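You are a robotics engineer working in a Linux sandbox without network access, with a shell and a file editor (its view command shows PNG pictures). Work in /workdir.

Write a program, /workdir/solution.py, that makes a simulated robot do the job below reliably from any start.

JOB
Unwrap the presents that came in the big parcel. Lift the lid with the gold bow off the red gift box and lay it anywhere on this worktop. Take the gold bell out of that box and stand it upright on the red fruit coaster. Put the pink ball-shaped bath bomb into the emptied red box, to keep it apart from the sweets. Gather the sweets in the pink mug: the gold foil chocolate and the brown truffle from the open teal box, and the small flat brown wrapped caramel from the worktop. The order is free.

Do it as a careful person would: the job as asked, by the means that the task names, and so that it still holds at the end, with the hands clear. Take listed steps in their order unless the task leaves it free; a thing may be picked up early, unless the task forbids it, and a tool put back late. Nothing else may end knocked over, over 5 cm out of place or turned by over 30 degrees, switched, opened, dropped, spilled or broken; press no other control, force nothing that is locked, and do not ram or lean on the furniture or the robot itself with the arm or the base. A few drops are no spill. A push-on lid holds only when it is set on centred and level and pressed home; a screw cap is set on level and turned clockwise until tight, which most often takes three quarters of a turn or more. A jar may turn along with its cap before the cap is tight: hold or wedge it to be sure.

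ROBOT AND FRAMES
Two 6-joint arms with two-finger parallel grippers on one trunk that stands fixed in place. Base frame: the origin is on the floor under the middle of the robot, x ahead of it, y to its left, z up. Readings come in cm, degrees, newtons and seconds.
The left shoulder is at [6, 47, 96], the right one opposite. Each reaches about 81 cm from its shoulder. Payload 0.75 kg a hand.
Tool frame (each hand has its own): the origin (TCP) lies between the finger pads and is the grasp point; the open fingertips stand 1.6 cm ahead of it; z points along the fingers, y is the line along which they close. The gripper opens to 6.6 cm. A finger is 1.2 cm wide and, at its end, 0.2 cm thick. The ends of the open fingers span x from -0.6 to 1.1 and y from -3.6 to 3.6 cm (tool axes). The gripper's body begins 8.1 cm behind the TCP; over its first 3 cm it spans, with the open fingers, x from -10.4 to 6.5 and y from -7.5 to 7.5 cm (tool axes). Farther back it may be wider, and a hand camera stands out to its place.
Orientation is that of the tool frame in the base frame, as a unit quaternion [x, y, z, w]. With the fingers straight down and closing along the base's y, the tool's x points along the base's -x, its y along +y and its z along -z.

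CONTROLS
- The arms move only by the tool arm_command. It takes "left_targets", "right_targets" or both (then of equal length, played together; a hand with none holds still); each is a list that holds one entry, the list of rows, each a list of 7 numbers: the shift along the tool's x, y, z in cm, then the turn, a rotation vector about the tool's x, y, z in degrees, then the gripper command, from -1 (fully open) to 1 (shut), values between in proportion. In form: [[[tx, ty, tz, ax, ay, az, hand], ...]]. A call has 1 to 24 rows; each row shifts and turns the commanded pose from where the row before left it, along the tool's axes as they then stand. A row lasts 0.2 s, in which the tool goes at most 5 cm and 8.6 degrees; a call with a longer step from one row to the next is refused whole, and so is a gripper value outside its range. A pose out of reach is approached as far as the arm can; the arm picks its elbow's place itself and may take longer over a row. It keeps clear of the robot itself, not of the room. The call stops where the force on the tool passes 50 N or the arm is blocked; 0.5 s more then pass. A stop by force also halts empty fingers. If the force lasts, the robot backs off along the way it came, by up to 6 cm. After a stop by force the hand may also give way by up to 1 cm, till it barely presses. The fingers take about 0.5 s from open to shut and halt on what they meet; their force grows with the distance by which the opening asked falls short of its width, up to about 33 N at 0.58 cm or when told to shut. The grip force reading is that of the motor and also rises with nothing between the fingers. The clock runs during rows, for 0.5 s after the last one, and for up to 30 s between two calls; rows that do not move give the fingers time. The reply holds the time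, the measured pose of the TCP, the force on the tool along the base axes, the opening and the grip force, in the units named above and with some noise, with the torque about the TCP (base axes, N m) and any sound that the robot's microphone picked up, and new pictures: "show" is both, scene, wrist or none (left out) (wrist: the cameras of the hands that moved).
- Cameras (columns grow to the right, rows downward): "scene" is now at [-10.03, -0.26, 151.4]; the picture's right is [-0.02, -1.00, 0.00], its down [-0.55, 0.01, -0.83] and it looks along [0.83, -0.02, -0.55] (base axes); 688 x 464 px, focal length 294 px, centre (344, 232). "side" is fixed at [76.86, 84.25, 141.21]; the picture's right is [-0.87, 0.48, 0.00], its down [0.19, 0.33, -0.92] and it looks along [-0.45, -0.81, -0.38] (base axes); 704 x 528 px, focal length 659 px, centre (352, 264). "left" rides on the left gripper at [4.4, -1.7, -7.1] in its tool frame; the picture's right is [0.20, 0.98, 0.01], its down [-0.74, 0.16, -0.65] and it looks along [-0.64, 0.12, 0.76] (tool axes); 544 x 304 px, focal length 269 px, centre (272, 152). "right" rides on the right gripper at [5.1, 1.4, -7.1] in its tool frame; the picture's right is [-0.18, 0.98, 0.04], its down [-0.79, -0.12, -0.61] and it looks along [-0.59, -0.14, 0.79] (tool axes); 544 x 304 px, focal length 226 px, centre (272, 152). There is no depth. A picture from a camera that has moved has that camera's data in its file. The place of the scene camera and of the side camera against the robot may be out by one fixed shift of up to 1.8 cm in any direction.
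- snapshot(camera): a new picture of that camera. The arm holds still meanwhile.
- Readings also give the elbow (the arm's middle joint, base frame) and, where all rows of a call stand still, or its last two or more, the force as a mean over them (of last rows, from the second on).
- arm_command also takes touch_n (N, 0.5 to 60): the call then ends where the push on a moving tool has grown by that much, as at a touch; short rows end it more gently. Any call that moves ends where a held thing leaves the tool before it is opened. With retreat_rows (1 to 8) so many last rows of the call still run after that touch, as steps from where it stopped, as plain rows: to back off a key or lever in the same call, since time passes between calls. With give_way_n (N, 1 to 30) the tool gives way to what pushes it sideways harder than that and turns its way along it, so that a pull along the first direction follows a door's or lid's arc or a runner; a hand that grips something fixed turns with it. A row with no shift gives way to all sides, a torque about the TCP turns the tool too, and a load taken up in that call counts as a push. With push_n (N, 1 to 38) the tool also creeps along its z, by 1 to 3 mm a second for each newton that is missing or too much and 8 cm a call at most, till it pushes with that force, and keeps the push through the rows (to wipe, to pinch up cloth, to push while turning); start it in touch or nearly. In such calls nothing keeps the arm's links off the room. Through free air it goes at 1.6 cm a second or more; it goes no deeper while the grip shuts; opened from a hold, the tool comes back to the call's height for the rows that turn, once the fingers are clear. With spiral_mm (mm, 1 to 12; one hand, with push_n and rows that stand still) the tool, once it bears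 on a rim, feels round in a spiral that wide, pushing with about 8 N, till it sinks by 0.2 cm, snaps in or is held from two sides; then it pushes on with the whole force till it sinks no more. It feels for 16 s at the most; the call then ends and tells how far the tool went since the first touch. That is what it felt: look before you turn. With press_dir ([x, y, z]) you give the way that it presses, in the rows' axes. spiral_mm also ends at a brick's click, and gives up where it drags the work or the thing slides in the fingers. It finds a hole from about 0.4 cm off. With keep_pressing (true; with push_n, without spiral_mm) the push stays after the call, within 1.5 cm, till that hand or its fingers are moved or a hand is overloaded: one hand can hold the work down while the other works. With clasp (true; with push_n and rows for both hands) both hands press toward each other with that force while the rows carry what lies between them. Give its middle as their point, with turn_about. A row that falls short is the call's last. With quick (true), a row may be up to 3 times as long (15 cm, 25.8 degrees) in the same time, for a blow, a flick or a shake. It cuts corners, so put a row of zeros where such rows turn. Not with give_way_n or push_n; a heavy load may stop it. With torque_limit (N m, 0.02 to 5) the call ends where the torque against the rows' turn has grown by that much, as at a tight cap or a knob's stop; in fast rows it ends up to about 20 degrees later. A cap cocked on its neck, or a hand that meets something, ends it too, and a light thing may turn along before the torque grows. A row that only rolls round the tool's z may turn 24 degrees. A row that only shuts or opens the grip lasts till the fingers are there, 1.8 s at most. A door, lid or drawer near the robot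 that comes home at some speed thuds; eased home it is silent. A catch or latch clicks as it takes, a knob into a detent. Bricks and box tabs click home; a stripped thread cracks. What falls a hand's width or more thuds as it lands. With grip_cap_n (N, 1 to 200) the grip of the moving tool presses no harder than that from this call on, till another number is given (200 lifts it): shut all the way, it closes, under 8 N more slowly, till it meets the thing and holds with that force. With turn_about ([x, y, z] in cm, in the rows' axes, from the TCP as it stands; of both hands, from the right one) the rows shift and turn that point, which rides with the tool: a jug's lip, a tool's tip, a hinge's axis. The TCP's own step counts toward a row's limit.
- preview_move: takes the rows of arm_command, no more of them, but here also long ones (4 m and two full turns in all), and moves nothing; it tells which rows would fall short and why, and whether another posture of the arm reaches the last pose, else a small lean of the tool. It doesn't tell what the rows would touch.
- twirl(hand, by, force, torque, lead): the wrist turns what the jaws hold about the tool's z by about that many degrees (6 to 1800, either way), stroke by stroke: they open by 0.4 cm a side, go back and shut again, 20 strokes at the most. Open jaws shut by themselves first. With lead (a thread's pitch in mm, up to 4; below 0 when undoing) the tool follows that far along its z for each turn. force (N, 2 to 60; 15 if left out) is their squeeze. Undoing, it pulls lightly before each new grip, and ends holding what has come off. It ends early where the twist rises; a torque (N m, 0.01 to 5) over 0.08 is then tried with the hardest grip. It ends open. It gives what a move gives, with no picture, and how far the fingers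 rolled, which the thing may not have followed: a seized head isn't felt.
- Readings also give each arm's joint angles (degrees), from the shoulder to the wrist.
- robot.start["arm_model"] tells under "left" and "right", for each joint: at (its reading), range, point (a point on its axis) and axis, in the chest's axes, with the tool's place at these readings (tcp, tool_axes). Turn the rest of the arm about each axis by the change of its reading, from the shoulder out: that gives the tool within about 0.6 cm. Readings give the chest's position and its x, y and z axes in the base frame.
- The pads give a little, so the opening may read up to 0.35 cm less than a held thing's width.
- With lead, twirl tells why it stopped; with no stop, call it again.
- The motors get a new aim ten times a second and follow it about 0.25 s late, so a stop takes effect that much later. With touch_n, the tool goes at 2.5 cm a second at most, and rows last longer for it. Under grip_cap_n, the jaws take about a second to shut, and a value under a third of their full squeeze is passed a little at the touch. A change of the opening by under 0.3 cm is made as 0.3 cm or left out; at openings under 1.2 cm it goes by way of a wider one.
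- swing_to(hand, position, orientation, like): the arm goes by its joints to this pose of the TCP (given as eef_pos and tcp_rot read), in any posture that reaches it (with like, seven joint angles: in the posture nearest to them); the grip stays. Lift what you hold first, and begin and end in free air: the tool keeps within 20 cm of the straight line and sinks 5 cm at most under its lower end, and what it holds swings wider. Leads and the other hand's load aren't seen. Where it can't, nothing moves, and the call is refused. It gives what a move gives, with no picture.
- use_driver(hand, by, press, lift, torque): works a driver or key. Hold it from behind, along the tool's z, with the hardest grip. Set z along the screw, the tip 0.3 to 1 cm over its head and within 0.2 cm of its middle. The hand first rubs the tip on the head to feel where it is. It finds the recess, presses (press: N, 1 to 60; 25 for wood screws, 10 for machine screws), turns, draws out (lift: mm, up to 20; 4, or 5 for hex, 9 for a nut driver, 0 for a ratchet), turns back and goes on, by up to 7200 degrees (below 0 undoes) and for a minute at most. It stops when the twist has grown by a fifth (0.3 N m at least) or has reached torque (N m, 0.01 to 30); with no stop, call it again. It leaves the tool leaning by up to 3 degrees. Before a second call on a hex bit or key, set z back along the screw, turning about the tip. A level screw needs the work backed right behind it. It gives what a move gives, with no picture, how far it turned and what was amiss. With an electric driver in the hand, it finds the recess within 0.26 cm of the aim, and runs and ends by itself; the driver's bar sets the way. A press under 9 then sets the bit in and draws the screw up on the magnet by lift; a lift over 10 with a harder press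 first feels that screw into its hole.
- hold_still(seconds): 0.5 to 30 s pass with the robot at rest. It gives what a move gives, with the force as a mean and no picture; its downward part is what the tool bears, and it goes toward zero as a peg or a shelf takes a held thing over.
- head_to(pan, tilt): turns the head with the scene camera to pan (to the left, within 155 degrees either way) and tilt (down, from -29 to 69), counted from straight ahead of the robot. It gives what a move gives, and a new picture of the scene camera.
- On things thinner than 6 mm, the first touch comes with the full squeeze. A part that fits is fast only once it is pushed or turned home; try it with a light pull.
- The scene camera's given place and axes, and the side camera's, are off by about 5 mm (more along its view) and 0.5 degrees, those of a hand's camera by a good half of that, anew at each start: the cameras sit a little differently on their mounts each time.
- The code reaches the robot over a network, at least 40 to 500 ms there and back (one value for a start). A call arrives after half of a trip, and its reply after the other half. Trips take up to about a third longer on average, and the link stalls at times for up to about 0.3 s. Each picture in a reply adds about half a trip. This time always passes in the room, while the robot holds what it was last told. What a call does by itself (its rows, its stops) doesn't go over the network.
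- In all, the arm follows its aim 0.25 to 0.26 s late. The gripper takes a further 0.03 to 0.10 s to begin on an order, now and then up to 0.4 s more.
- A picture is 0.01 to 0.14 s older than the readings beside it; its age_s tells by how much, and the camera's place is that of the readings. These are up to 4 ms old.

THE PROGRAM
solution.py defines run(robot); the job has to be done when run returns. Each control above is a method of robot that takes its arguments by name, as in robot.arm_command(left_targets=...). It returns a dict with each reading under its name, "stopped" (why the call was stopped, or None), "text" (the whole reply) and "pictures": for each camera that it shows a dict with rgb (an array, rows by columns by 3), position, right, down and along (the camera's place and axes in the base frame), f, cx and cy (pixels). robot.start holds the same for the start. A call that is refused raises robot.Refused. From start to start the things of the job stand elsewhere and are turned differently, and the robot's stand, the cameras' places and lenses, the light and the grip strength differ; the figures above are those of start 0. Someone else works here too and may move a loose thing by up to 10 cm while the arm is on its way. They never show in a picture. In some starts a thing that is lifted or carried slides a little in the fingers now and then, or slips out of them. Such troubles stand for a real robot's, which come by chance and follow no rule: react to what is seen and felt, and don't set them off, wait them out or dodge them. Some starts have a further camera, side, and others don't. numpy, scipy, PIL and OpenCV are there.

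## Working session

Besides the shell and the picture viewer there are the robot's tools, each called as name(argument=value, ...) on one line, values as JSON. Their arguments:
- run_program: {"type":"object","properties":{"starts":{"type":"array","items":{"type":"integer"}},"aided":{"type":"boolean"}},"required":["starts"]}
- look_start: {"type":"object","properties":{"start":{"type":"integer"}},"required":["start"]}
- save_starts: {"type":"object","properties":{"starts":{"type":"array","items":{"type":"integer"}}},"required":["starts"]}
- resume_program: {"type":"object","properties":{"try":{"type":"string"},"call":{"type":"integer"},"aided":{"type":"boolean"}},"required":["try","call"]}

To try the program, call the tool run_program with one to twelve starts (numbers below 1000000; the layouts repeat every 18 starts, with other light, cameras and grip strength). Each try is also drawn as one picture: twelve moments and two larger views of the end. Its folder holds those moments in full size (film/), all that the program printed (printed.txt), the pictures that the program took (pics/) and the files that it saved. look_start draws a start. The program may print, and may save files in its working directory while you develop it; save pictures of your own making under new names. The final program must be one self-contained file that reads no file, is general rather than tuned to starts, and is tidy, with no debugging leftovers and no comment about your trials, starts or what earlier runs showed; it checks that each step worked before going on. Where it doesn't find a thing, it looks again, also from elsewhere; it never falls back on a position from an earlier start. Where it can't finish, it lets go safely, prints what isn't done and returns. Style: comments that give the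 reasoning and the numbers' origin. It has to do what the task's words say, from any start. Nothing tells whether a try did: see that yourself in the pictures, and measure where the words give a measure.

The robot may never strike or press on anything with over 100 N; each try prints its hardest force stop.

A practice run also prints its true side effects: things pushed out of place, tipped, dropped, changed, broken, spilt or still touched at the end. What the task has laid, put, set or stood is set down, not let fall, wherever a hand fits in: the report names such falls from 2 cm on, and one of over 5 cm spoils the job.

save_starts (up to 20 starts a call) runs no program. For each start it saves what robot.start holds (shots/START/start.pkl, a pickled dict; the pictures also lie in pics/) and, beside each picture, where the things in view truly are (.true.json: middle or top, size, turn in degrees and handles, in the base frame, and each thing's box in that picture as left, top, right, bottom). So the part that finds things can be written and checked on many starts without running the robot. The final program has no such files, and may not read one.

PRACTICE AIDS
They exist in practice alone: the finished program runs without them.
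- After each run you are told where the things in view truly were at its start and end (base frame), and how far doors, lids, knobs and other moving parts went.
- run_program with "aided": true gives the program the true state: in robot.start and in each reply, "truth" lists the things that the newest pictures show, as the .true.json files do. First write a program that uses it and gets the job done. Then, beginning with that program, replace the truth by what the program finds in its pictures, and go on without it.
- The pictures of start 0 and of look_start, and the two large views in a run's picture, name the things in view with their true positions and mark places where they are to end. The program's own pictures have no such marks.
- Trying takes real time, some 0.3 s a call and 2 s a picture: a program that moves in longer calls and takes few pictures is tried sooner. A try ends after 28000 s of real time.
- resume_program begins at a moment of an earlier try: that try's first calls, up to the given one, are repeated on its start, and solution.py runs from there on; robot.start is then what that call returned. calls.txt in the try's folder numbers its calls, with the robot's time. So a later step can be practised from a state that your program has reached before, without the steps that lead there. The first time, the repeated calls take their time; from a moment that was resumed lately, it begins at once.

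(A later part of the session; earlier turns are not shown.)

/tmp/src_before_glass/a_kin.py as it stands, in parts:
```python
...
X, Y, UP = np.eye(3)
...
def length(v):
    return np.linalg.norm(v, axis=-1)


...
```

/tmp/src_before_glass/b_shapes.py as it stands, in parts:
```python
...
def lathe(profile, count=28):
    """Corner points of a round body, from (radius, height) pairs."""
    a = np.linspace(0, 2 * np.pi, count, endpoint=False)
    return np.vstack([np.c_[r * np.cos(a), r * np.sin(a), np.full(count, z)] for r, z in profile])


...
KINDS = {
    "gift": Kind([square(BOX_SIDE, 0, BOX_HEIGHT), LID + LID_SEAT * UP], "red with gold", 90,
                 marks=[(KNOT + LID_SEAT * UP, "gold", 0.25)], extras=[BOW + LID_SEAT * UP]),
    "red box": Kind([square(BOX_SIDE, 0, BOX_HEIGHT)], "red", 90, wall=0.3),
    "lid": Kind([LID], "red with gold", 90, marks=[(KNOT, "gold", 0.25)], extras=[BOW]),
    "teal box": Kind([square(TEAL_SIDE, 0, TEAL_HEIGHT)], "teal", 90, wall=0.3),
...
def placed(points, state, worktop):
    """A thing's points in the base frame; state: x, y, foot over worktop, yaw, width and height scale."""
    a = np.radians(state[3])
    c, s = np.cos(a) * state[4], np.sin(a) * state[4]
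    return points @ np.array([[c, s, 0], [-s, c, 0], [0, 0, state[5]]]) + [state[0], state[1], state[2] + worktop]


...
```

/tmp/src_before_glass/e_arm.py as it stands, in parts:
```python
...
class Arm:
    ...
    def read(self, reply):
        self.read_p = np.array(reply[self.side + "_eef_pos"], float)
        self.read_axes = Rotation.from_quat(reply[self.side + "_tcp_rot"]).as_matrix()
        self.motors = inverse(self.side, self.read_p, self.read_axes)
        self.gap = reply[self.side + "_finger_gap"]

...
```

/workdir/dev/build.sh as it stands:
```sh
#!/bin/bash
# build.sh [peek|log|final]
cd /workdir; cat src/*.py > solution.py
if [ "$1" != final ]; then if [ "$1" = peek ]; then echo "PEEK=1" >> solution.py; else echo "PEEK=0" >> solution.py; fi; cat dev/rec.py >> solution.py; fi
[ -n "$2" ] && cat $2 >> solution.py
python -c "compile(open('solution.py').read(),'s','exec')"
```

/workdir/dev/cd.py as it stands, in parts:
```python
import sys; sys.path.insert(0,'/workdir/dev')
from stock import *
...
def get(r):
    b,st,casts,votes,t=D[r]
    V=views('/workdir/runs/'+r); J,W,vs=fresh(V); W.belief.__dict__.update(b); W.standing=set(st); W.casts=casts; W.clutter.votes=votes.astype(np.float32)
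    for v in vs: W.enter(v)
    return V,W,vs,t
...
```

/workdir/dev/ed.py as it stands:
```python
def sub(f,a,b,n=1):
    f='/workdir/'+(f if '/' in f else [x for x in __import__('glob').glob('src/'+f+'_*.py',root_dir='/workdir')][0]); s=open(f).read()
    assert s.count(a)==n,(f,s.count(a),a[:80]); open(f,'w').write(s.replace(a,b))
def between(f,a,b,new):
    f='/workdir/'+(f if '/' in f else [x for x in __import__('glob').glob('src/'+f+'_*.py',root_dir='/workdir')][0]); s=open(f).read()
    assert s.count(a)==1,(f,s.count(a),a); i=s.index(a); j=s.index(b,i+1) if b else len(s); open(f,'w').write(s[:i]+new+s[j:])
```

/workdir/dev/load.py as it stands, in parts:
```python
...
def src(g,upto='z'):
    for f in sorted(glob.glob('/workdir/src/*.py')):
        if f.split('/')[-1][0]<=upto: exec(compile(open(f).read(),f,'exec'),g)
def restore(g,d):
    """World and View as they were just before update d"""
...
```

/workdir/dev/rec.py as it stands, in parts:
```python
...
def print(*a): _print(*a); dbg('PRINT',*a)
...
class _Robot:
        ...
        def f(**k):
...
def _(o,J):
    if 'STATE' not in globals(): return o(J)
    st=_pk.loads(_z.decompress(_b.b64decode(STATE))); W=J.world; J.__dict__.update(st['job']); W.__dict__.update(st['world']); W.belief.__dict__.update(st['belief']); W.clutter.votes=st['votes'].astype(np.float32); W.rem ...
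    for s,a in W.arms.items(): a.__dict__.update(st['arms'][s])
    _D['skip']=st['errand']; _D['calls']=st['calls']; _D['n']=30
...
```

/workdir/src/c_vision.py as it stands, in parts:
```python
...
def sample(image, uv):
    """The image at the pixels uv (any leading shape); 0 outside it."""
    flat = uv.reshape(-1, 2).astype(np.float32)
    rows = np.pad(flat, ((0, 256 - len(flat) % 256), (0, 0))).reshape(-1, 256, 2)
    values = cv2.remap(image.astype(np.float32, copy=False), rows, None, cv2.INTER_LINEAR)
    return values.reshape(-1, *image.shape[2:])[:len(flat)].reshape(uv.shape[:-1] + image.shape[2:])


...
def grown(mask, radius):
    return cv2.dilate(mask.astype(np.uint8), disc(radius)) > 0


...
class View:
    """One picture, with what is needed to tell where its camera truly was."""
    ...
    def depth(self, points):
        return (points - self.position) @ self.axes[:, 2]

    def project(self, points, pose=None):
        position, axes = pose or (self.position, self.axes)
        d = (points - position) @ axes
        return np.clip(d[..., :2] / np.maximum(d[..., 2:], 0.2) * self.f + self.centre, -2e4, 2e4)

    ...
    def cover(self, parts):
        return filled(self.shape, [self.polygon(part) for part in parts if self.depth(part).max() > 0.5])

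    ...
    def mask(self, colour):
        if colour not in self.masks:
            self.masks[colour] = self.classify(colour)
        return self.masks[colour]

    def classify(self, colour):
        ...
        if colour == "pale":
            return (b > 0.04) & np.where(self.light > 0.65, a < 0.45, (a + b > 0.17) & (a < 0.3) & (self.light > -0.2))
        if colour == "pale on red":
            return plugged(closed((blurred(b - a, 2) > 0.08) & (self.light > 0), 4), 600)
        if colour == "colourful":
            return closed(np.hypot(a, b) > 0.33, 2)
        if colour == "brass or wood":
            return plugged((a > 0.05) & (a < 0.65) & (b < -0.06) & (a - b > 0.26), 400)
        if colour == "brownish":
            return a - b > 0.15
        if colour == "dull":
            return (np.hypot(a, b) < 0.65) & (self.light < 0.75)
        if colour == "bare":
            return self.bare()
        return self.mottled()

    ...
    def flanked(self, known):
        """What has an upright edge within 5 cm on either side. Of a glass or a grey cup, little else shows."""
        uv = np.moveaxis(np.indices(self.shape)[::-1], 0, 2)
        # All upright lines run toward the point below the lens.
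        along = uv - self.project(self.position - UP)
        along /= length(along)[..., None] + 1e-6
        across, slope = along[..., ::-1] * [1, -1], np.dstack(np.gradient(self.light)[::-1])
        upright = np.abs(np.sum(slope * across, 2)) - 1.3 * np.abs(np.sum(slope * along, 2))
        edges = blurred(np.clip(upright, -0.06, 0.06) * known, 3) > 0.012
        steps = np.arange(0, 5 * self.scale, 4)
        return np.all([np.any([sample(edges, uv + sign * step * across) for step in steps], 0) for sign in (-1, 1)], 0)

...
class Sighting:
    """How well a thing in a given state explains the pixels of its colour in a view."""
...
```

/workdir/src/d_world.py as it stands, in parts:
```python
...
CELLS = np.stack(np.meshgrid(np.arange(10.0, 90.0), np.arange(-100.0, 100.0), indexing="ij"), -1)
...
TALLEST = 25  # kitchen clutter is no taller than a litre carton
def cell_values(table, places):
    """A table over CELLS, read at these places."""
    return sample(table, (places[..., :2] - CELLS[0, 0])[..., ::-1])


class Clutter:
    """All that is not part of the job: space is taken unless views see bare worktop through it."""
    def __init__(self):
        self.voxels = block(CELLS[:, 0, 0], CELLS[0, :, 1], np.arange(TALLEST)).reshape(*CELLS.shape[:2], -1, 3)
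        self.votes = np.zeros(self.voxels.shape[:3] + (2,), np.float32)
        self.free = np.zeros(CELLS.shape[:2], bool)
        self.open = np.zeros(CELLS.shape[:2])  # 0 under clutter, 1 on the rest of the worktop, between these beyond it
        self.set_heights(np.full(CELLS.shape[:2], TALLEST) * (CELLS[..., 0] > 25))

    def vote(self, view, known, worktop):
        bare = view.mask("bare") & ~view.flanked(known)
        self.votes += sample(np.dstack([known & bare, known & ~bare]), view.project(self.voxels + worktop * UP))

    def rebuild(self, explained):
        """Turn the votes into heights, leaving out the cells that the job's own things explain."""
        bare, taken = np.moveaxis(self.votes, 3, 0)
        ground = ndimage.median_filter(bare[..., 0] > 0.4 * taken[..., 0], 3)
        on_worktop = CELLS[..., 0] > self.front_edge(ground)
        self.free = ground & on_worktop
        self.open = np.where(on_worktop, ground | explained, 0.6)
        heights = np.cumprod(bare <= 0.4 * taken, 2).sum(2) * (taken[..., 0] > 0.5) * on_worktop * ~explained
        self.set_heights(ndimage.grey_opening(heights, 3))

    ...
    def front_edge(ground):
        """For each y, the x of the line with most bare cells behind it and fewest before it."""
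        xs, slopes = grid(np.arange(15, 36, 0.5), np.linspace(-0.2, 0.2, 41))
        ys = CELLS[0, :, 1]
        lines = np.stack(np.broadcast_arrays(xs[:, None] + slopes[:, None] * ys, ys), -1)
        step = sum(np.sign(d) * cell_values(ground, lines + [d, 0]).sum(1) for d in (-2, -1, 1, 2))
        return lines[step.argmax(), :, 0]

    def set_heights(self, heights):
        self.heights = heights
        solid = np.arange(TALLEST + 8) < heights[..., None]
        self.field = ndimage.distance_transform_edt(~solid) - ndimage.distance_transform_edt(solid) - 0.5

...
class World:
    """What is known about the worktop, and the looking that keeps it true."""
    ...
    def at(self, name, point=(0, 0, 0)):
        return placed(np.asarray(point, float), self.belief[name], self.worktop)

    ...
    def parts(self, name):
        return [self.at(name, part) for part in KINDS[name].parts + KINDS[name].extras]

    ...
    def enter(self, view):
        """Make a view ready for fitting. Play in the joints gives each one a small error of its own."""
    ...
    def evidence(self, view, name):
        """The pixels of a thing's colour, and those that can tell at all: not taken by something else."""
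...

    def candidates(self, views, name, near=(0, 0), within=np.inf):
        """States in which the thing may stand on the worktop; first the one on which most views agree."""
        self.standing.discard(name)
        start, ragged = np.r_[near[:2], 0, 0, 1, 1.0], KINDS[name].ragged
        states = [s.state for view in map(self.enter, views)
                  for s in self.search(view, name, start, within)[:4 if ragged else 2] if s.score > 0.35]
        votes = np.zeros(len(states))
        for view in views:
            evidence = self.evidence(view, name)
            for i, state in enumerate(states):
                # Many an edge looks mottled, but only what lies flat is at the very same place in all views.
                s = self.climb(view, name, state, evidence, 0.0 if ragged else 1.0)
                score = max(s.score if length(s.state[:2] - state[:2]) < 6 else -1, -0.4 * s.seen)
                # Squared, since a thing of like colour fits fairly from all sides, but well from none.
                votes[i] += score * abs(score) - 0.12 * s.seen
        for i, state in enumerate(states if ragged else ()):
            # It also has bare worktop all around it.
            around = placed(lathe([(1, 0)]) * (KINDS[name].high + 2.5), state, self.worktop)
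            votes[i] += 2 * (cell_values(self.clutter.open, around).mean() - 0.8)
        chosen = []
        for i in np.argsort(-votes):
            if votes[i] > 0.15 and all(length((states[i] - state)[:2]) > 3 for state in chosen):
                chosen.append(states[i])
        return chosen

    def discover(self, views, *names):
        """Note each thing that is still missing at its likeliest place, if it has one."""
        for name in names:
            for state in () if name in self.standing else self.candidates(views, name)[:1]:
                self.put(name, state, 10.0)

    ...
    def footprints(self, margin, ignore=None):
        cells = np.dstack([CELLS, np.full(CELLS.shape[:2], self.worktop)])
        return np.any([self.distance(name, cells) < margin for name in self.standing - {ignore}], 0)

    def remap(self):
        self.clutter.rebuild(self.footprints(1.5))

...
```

View /tmp/m.png

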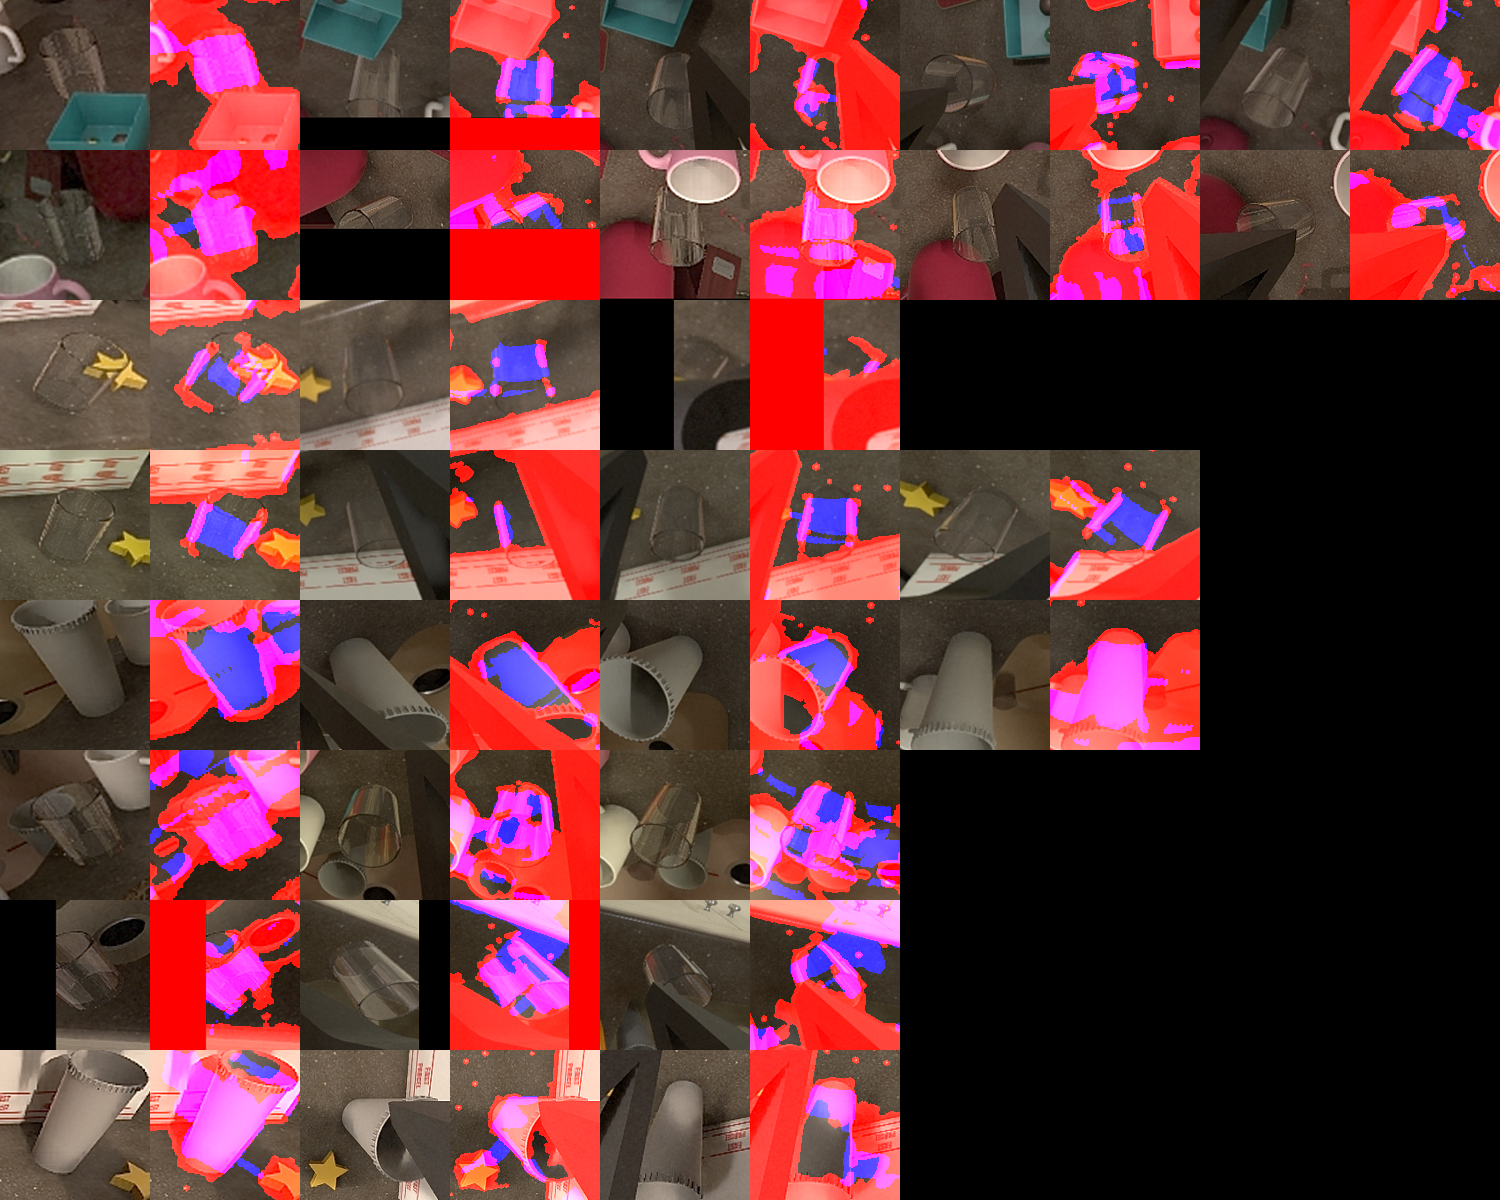

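```bash
cd /workdir && PYTHONPATH=dev python - <<'E'
from ed import *
sub('c','np.arange(0, 5 * self.scale, 4)','np.arange(0, 6 * self.scale, 4)')
sub('c','within 5 cm on either','within 6 cm on either')
sub('d','''        bare = view.mask("bare") & ~view.flanked(known)
        self.votes += sample(np.dstack([known & bare, known & ~bare]), view.project(self.voxels + worktop * UP))
''','''        flanked = view.flanked(known)
        bare = view.mask("bare") & ~flanked
        ballots = np.dstack([bare, ~bare, flanked]) & known[..., None]
        self.votes += sample(ballots, view.project(self.voxels + worktop * UP))
''')
sub('d','self.voxels.shape[:3] + (2,)','self.voxels.shape[:3] + (3,)')
sub('d','bare, taken = np.move','bare, taken, flanked = np.move')
E
cat > /tmp/fl.py <<'E'
import sys; sys.path.insert(0,'/workdir/dev')
from cd import *
def one(r):
    V,W,vs,t=get(r); W.clutter=Clutter()
    for v in vs:
        W.enter(v); things=v.cover([p for n in W.standing-{'caramel'} for p in W.parts(n)]); W.clutter.vote(v,v.clear&~grown(things,4),W.worktop)
    a=W.clutter.votes.astype(np.float16); f=W.footprints(1.5); C=W.clutter
    n=next(i for i,d in enumerate(V) if len(d['tag'])==2)
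    for i in range(n,len(V)-1):
        if type(V[i]['tag'])==str: continue
        d=dict(V[i]); d['belief']=V[i+1]['belief']
        W,v=restore(globals(),d); things=v.cover([p for n in W.standing for p in W.parts(n)]); C.vote(v,v.clear&~grown(things,4),W.worktop)
    return r,(a,f,C.votes.astype(np.float16),W.footprints(1.5))
if __name__=='__main__':
    pickle.dump(dict(mp.Pool().map(one,[r for r in D if r[:3]>='015'])),open('/workdir/dev/fl.pkl','wb'))
E
time python /tmp/fl.py
cat > dev/flshow.py <<'E'
import sys; sys.path.insert(0,'/workdir/dev')
from load import *
src(globals()); F=pickle.load(open('/workdir/dev/fl.pkl','rb')); ims=[]; k=int(sys.argv[1])
for r in sorted(F,key=lambda r:int(r.split('start')[1])%18):
    C=Clutter(); C.votes=F[r][k].astype(np.float32); f=F[r][k+1]; C.rebuild(f)
    b,t,fl=np.moveaxis(C.votes[:,:,3:7].mean(2),2,0); sh=fl/(b+t+0.7)
    im=np.zeros(f.shape+(3,),np.uint8); im[C.free]=60; h=C.heights
    im[h>0]=cv2.applyColorMap(np.clip(h*13,0,255).astype(np.uint8),cv2.COLORMAP_JET)[h>0]; im[f]=(150,150,150)
    if len(sys.argv)>2: im[sh>float(sys.argv[2])]=(255,0,255)
    im=cv2.resize(im[8:68,28:172][::-1,::-1],None,fx=2,fy=2,interpolation=0); cv2.putText(im,f"{int(r.split('start')[1])%18} {r[:3]}",(120,115),0,.4,(0,255,255)); ims.append(np.pad(im,((0,2),(0,3),(0,0))))
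ims+=[ims[0]*0]*(-len(ims)%5)
cv2.imwrite('/tmp/m.png',np.vstack([np.hstack(ims[i:i+5]) for i in range(0,len(ims),5)]))
E
python dev/flshow.py 0 0.45
```

```text
real	9m23.323s
user	18m17.352s
sys	0m12.868s
```

View /tmp/m.png

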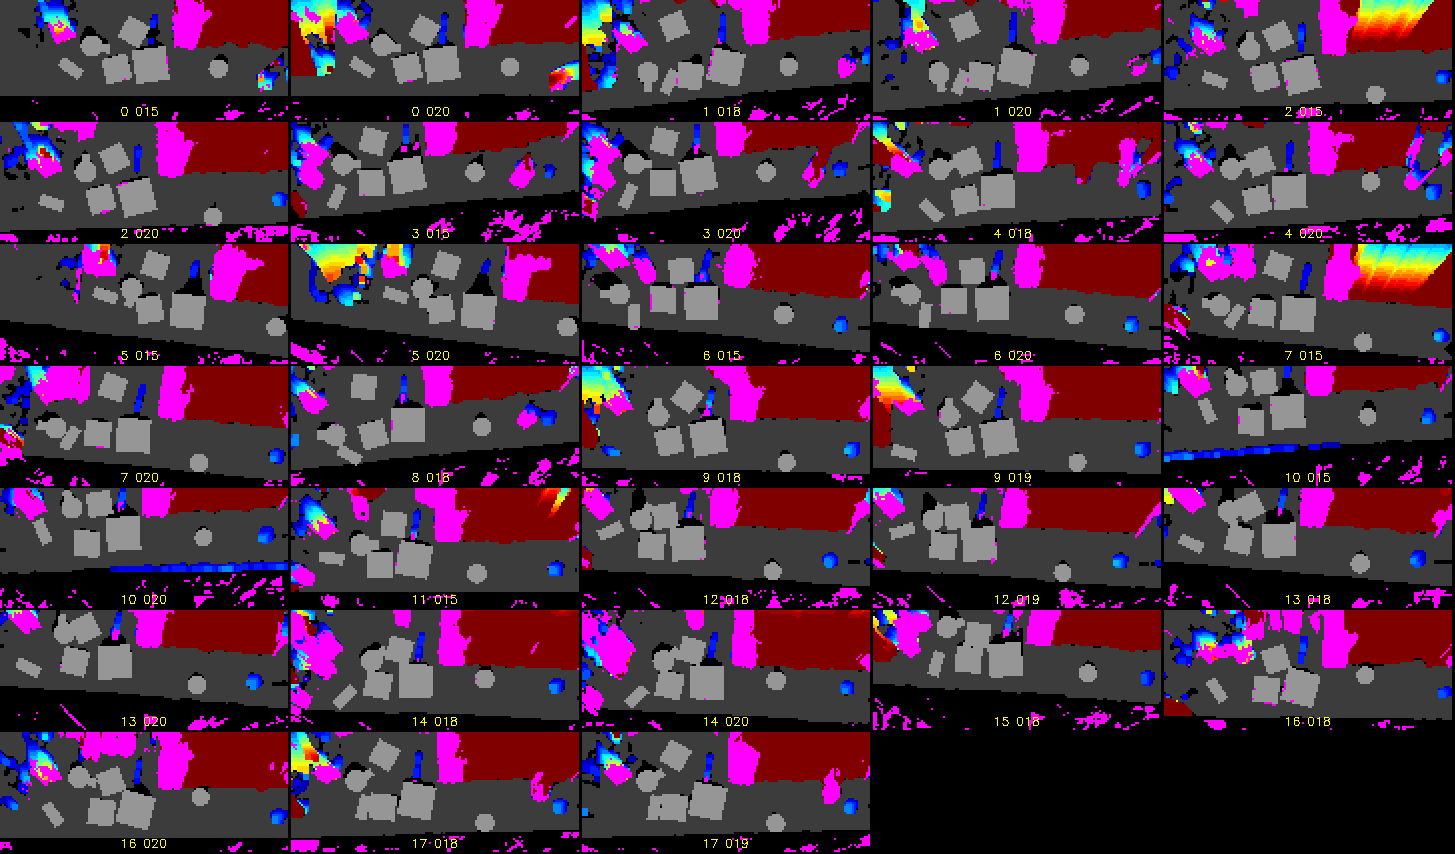

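```bash
cd /workdir && PYTHONPATH=dev python - <<'E'
from ed import *
between('d','        bare, taken, flanked = np.move','    @staticmethod','''        bare, taken, flanked = np.moveaxis(self.votes, 3, 0)
        # Where half of the views show upright edges on both sides, 3 to 6 cm up, stands a glass at least, 10 cm tall.
        glass = (flanked - 0.45 * (bare + taken))[..., 3:7].mean(2) > 0.3
        glass = grown(ndimage.binary_opening(glass & ~explained, np.ones((4, 4))), 1)
        ground = ndimage.median_filter(bare[..., 0] > 0.4 * taken[..., 0], 3) & ~glass
        on_worktop = CELLS[..., 0] > self.front_edge(ground)
        self.free = ground & on_worktop
        self.open = np.where(on_worktop, ground | explained, 0.6)
        solid = (bare <= 0.4 * taken) & (taken[..., :1] > 0.5) | glass[..., None] & (np.arange(TALLEST) <= 10)
        self.set_heights(ndimage.grey_opening(np.cumprod(solid, 2).sum(2) * on_worktop * ~explained, 3))

''')
E
python dev/flshow.py 0; cp /tmp/m.png /tmp/m0.png; python dev/flshow.py 2
```

```text
(no output)
```

View /tmp/m0.png

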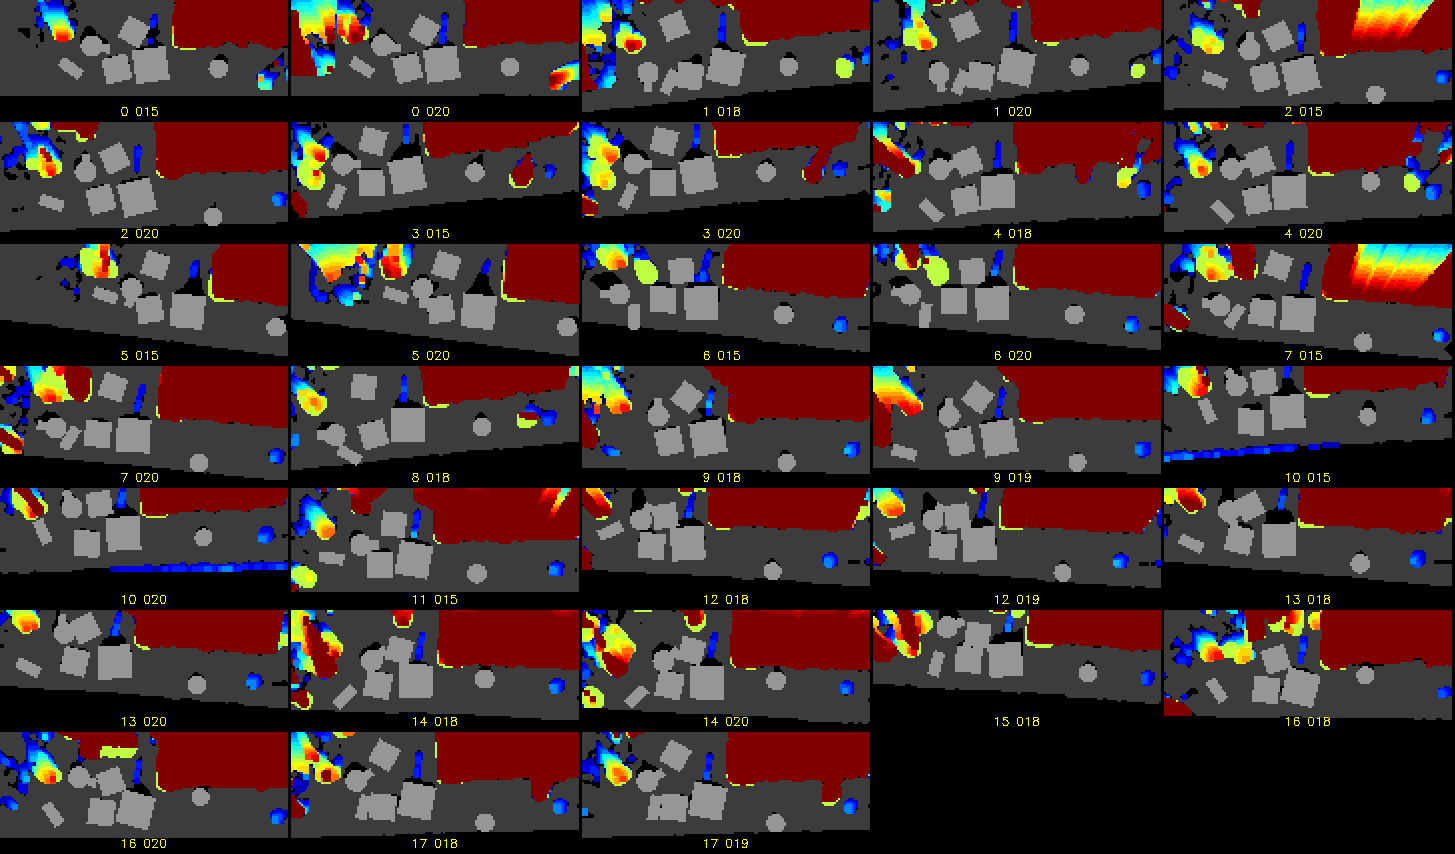

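View /tmp/m.png

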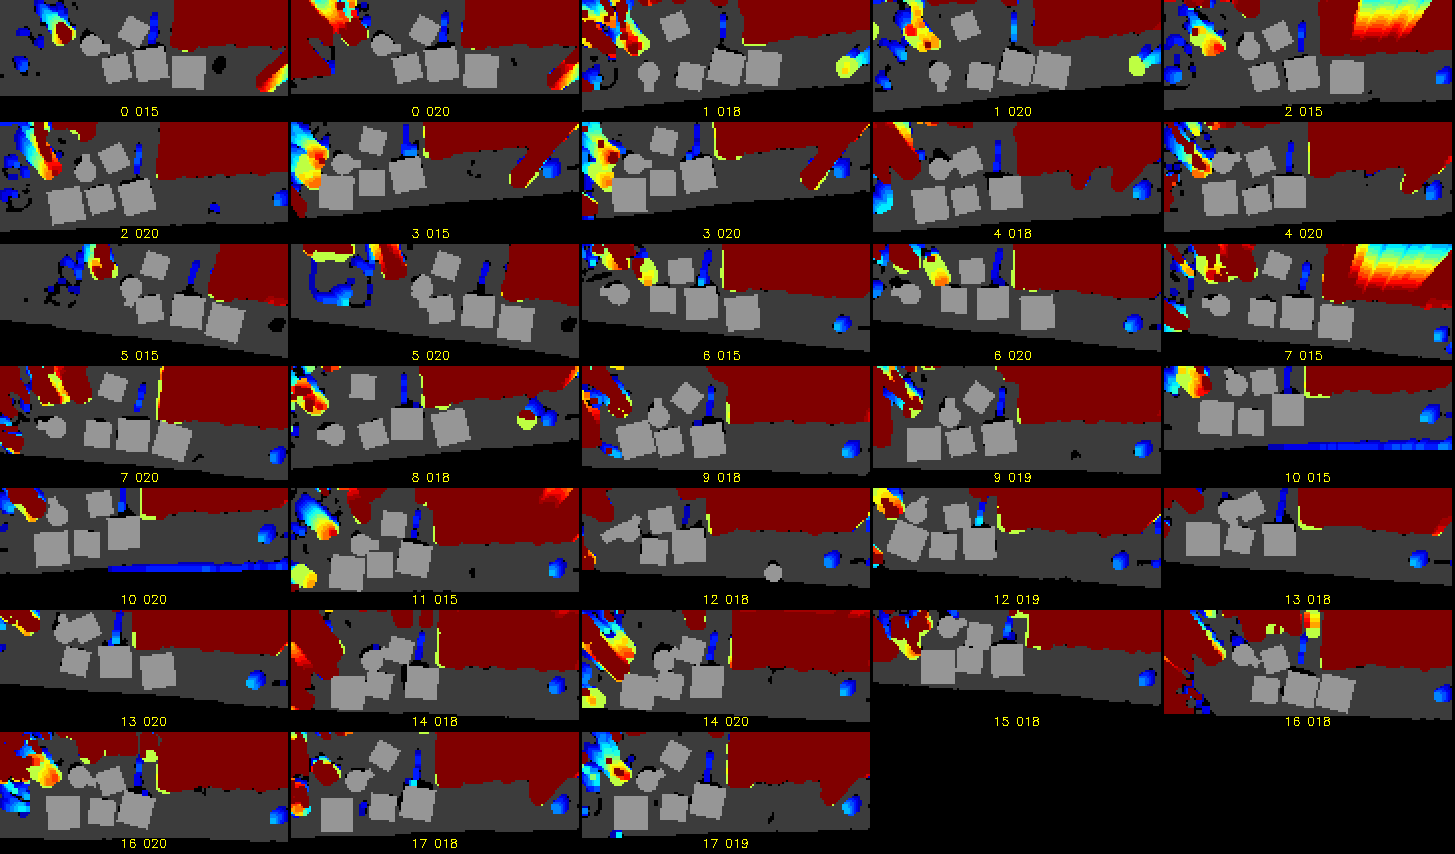

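```bash
cd /workdir && sed -i "s/W.clutter.votes=st\['votes'\].astype(np.float32)/W.clutter.votes[...,:st['votes'].shape[-1]]=st['votes']/" dev/rec.py dev/route.py && cp -r src bak/028 && dev/build.sh log && timeout 500 python dev/votes.py '020_start11[0-5]' 2>&1 | cut -c1-200
```

```text
020_start110 gift 2.1 teal 3.3 mug 2.6 bath 3.9/0.1@[41 90] coas 3.3 cara 1.7/0.4@[41 65]
020_start111 gift 2.2 teal 2.9 mug 1.3 bath 2.1 coas 3.4 cara 2.9
020_start112 gift 1.8 teal 2.5 mug 2.5 bath 0.8/0.1@[ 60 -72] coas 2.5 cara 2.0
020_start113 gift 1.8 teal 3.3 mug 2.7 bath 1.3 coas 3.6 cara 3.3
020_start114 gift 2.4 teal 3.1 mug 2.6 bath 2.7 coas 1.8 cara 1.3
020_start115 gift 1.6 teal 3.0 mug 2.2 bath 3.8 coas 2.6 cara 0.5
```

```bash
cd /workdir && cat > /tmp/c7.py <<'E'
import sys; sys.path.insert(0,'/workdir/dev')
from cd import *
r='020_start115'; V,W,vs,t=get(r); F=pickle.load(open('/workdir/dev/fl.pkl','rb')); W.clutter.votes=F[r][0].astype(np.float32)
st=W.belief['caramel']; W.standing.discard('caramel'); W.remap()
print(st, cell_values(W.clutter.open,placed(lathe([(1, 0)]) * (KINDS['caramel'].high + 2.5), st, W.worktop)).mean()); row=[]
for v in vs:
    W.enter(v); ev=W.evidence(v,'caramel'); s=Sighting(v,KINDS['caramel'],st,W.worktop,ev); print(v.camera,'%.2f %.2f %.2f'%(s.score,s.fill,s.seen))
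    if s.seen>.1:
        p=W.at('caramel'); uv=v.project(p); k=200/(24*v.f/v.depth(p)); M=np.array([[k,0,100-k*uv[0]],[0,k,100-k*uv[1]]]); im=np.clip(v.rgb[...,::-1].astype(float)**.7*255**.3,0,255).astype(np.uint8); b=im.copy(); b[ev[0],2]=255; b[~ev[1],0]=255
        row.append(np.vstack([cv2.warpAffine(x,M,(200,200)) for x in(im,b)]))
cv2.imwrite('/tmp/m.png',np.hstack(row))
E
python /tmp/c7.py
```

```text
[ 41.4  36.4   0.  -32.7   1.    1. ] 1.0
scene -0.07 0.75 1.00
right -1.00 0.00 0.00
right -1.00 0.00 0.00
right -1.00 0.00 0.00
right 0.00 0.00 0.00
left -1.00 0.00 0.00
left 0.10 0.86 1.00
left 0.12 0.87 1.00
left 0.75 0.90 1.00
left 0.29 0.89 1.00
left 0.34 0.87 1.00
```

View /tmp/m.png

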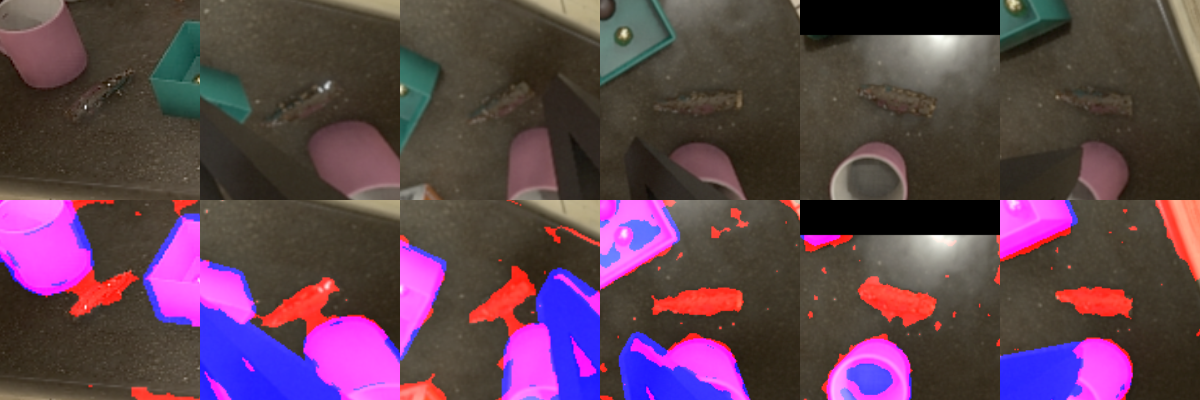

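```bash
cd /workdir && cat dev/votes.py; cat > dev/carvar.py <<'E'
import sys; sys.path.insert(0,'/workdir/dev')
from cd import *
import stock
F=pickle.load(open('/workdir/dev/fl.pkl','rb'))
import inspect,textwrap
s=open('/workdir/src/d_world.py').read(); s=s[s.index('    def candidates'):s.index('    def discover')]
exec(textwrap.dedent(s).replace('chosen.append(states[i])','chosen.append(states[i]); self.vv.append(votes[i])').replace('votes[i] > 0.15','votes[i] > -0.3'),stock.__dict__); World.candidates=stock.candidates
cl=View.classify
def c2(v,c):
    if c=='b1': return v.redness-v.blueness>0.09
    if c=='t1': return np.hypot(v.redness,v.blueness)>0.1
    return cl(v,c)
View.classify=c2
M0=KINDS['caramel'].marks
def one(r):
    V,W,vs,t=get(r); W.clutter.votes=F[r][0].astype(np.float32); W.standing.discard('caramel'); W.remap(); o=[]
    for m in (('brownish',.3),('brownish',.15),('b1',.3),('t1',.35)):
        KINDS['caramel'].marks=[M0[0],(M0[0][0],*m)]; W.vv=[]; c=W.candidates(vs,'caramel')
        g=[x for x,s in zip(W.vv,c) if length(s[:2]-t)<3]; b=[(x,s) for x,s in zip(W.vv,c) if length(s[:2]-t)>6]
        o.append(f"{g[0] if g else -9:4.1f}/"+(f"{b[0][0]:4.1f}@{b[0][1][0]:2.0f},{b[0][1][1]:3.0f}" if b else ' '*11))
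    return r[:3]+' '+r[9:].ljust(3),*o
if __name__=='__main__':
    for x in mp.Pool().imap(one,list(F)): print(*x,flush=True)
E
timeout 570 python dev/carvar.py
```

```text
# margins of the first survey's candidates: best true vote / best false vote
import sys; sys.path.insert(0,'/workdir/dev')
from stock import *
import multiprocessing as mp
def one(r):
    V=views(r); J,W,vs=fresh(V); o=[]; true={}
    for n in('gift','teal box','mug','bath bomb','coaster','caramel'):
        k=n.replace('gift','red box'); x=[d['T'][k][:2] for d in V[:10] if k in d['T']] or [d['belief']['mean'][d['belief']['slots'][n]][:2] for d in V if d['tag']==[n,None]]
        true[n]=x[0] if x else np.zeros(2)
    def tr(f,e,arg):
        if f.f_code.co_name!='candidates': return None
        def l(f,e,arg):
            if e=='return':
                n=f.f_locals['name']; st=np.reshape(f.f_locals['states'],(-1,6)); v=f.f_locals['votes']; t=length(st[:,:2]-true[n])<7
                o.append(f'{n[:4]} {max(v[t],default=-9):.1f}'+(f'/{v[~t].max():.1f}@{st[~t][v[~t].argmax(),:2].round().astype(int)}' if (~t).any() and v[~t].max()>0 else ''))
            return l
        return l
    sys.settrace(tr); J.take_stock(); sys.settrace(None)
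    return r.split('/')[-1]+' '+' '.join(o)
if __name__=='__main__':
    for x in mp.Pool().imap(one,sorted(sum([glob.glob('/workdir/runs/'+a) for a in sys.argv[1:]],[]))): print(x)
015 0    2.4/ 0.1@82, 70  2.4/ 0.2@82, 70  2.4/ 0.2@82, 70  2.4/ 0.2@82, 70
015 10   1.6/ 0.0@48, 68  1.6/ 0.0@48, 68  1.6/ 0.0@48, 68  1.6/ 0.4@74, 11
015 11   2.3/ 0.1@24,-73  2.3/ 0.1@24,-73  2.3/ 0.1@24,-73  2.3/ 0.2@63,  9
015 2    2.2/             2.3/ 0.1@40, 67  2.3/ 0.1@40, 67  2.3/ 0.5@61,  3
015 3    2.5/             2.5/-0.2@43,-69  2.5/-0.3@31, 27  2.5/-0.1@73,-81
015 5    1.9/ 0.4@60,  8  1.9/ 0.4@60,  8  1.9/ 0.4@60,  8  1.9/ 0.4@60,  7
015 6    1.0/-0.0@60, 13  1.1/ 0.0@54, 73  1.1/-0.0@60, 13  1.2/ 0.1@55, 77
015 7    1.7/             1.8/-0.2@50, 59  1.8/             1.8/ 0.0@63,  1
018 1    1.6/-0.2@16,  8  1.8/-0.2@16,  8  1.7/-0.2@16,  8  1.8/ 0.5@65,  1
018 12   2.0/-0.3@69, 59  2.0/             2.0/             2.0/-0.2@70, 59
018 13   1.7/-0.3@81, 51  1.7/             1.7/             1.7/-0.1@59,-83
018 14   2.3/-0.1@23, -5  2.4/ 0.1@23, -7  2.4/ 0.2@23, -7  2.4/ 0.3@61,  7
018 15   3.3/             3.3/             3.3/             3.3/-0.2@61,-95
018 16   1.5/-0.1@46, 70  1.5/-0.1@46, 70  1.5/ 0.2@78, 50  1.5/ 0.4@78, 50
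018 17   1.5/-0.3@20,-77  1.6/-0.3@20,-77  1.6/-0.3@20,-77  1.6/ 0.0@63,  8
018 4    2.8/-0.2@67, 47  2.8/-0.2@67, 47  2.8/-0.2@67, 47  2.8/-0.2@26,-77
018 8    2.9/-0.1@52, 80  2.9/-0.1@52, 80  2.9/-0.1@59, 17  2.9/-0.0@80, 64
018 9    1.2/             1.2/             1.2/             1.2/ 0.2@82, 46
019 27   2.0/             2.0/-0.1@23,-42  2.0/-0.1@23,-43  2.0/ 0.4@63,  8
019 30   1.5/-0.1@63,  6  1.5/-0.1@63,  6  1.5/-0.1@63,  6  1.5/-0.1@63,  6
019 35   1.8/-0.0@78, 83  1.9/-0.0@78, 83  1.9/-0.0@78, 83  1.9/ 0.4@62,  8
020 108  2.6/ 0.1@34,-62  2.6/ 0.1@34,-62  2.6/ 0.1@34,-62  2.6/ 0.3@66, -5
020 109  1.1/ 0.3@49, 77  1.3/ 0.1@50, 77  1.4/ 0.3@49, 77  1.7/ 0.3@66,  1
020 110  1.7/ 0.4@41, 65  1.7/ 0.7@41, 65  1.7/ 0.6@41, 65  1.7/ 0.7@61,  2
020 111  2.9/             2.9/             2.9/             2.9/ 0.0@70, 14
020 112  2.0/-0.2@70, 45  2.0/-0.3@58, 67  2.0/-0.3@58, 67  2.0/ 0.2@63,  9
020 113  3.3/-0.0@79, 83  3.3/-0.0@80, 83  3.3/ 0.1@80, 83  3.3/-0.1@79, 83
020 114  1.2/-0.2@52, 69  1.2/-0.2@52, 69  1.2/-0.2@52, 69  1.2/ 0.0@54,-88
020 115  0.5/             1.8/             2.1/             2.7/ 0.4@64,  1
020 118  1.7/             1.7/-0.2@48, 69  1.7/-0.1@47, 69  1.7/ 0.2@73,-92
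020 121  1.3/ 0.1@70, 70  1.3/ 0.2@71, 71  1.3/ 0.1@53, 72  1.3/ 0.2@71, 71
020 122  2.3/             3.1/-0.2@54,  7  3.2/             2.9/ 0.3@61,  6
020 124  2.0/ 0.0@40, 65  2.0/ 0.0@51, 72  2.0/ 0.0@51, 72  2.0/ 0.3@60,  2
```

```bash
cd /workdir && PYTHONPATH=dev python -c "
from ed import *
sub('c','return a - b > 0.15','return a - b > 0.09')" && rm -rf bak/028 && cp -r src bak/028 && dev/build.sh log
```

```text
(no output)
```

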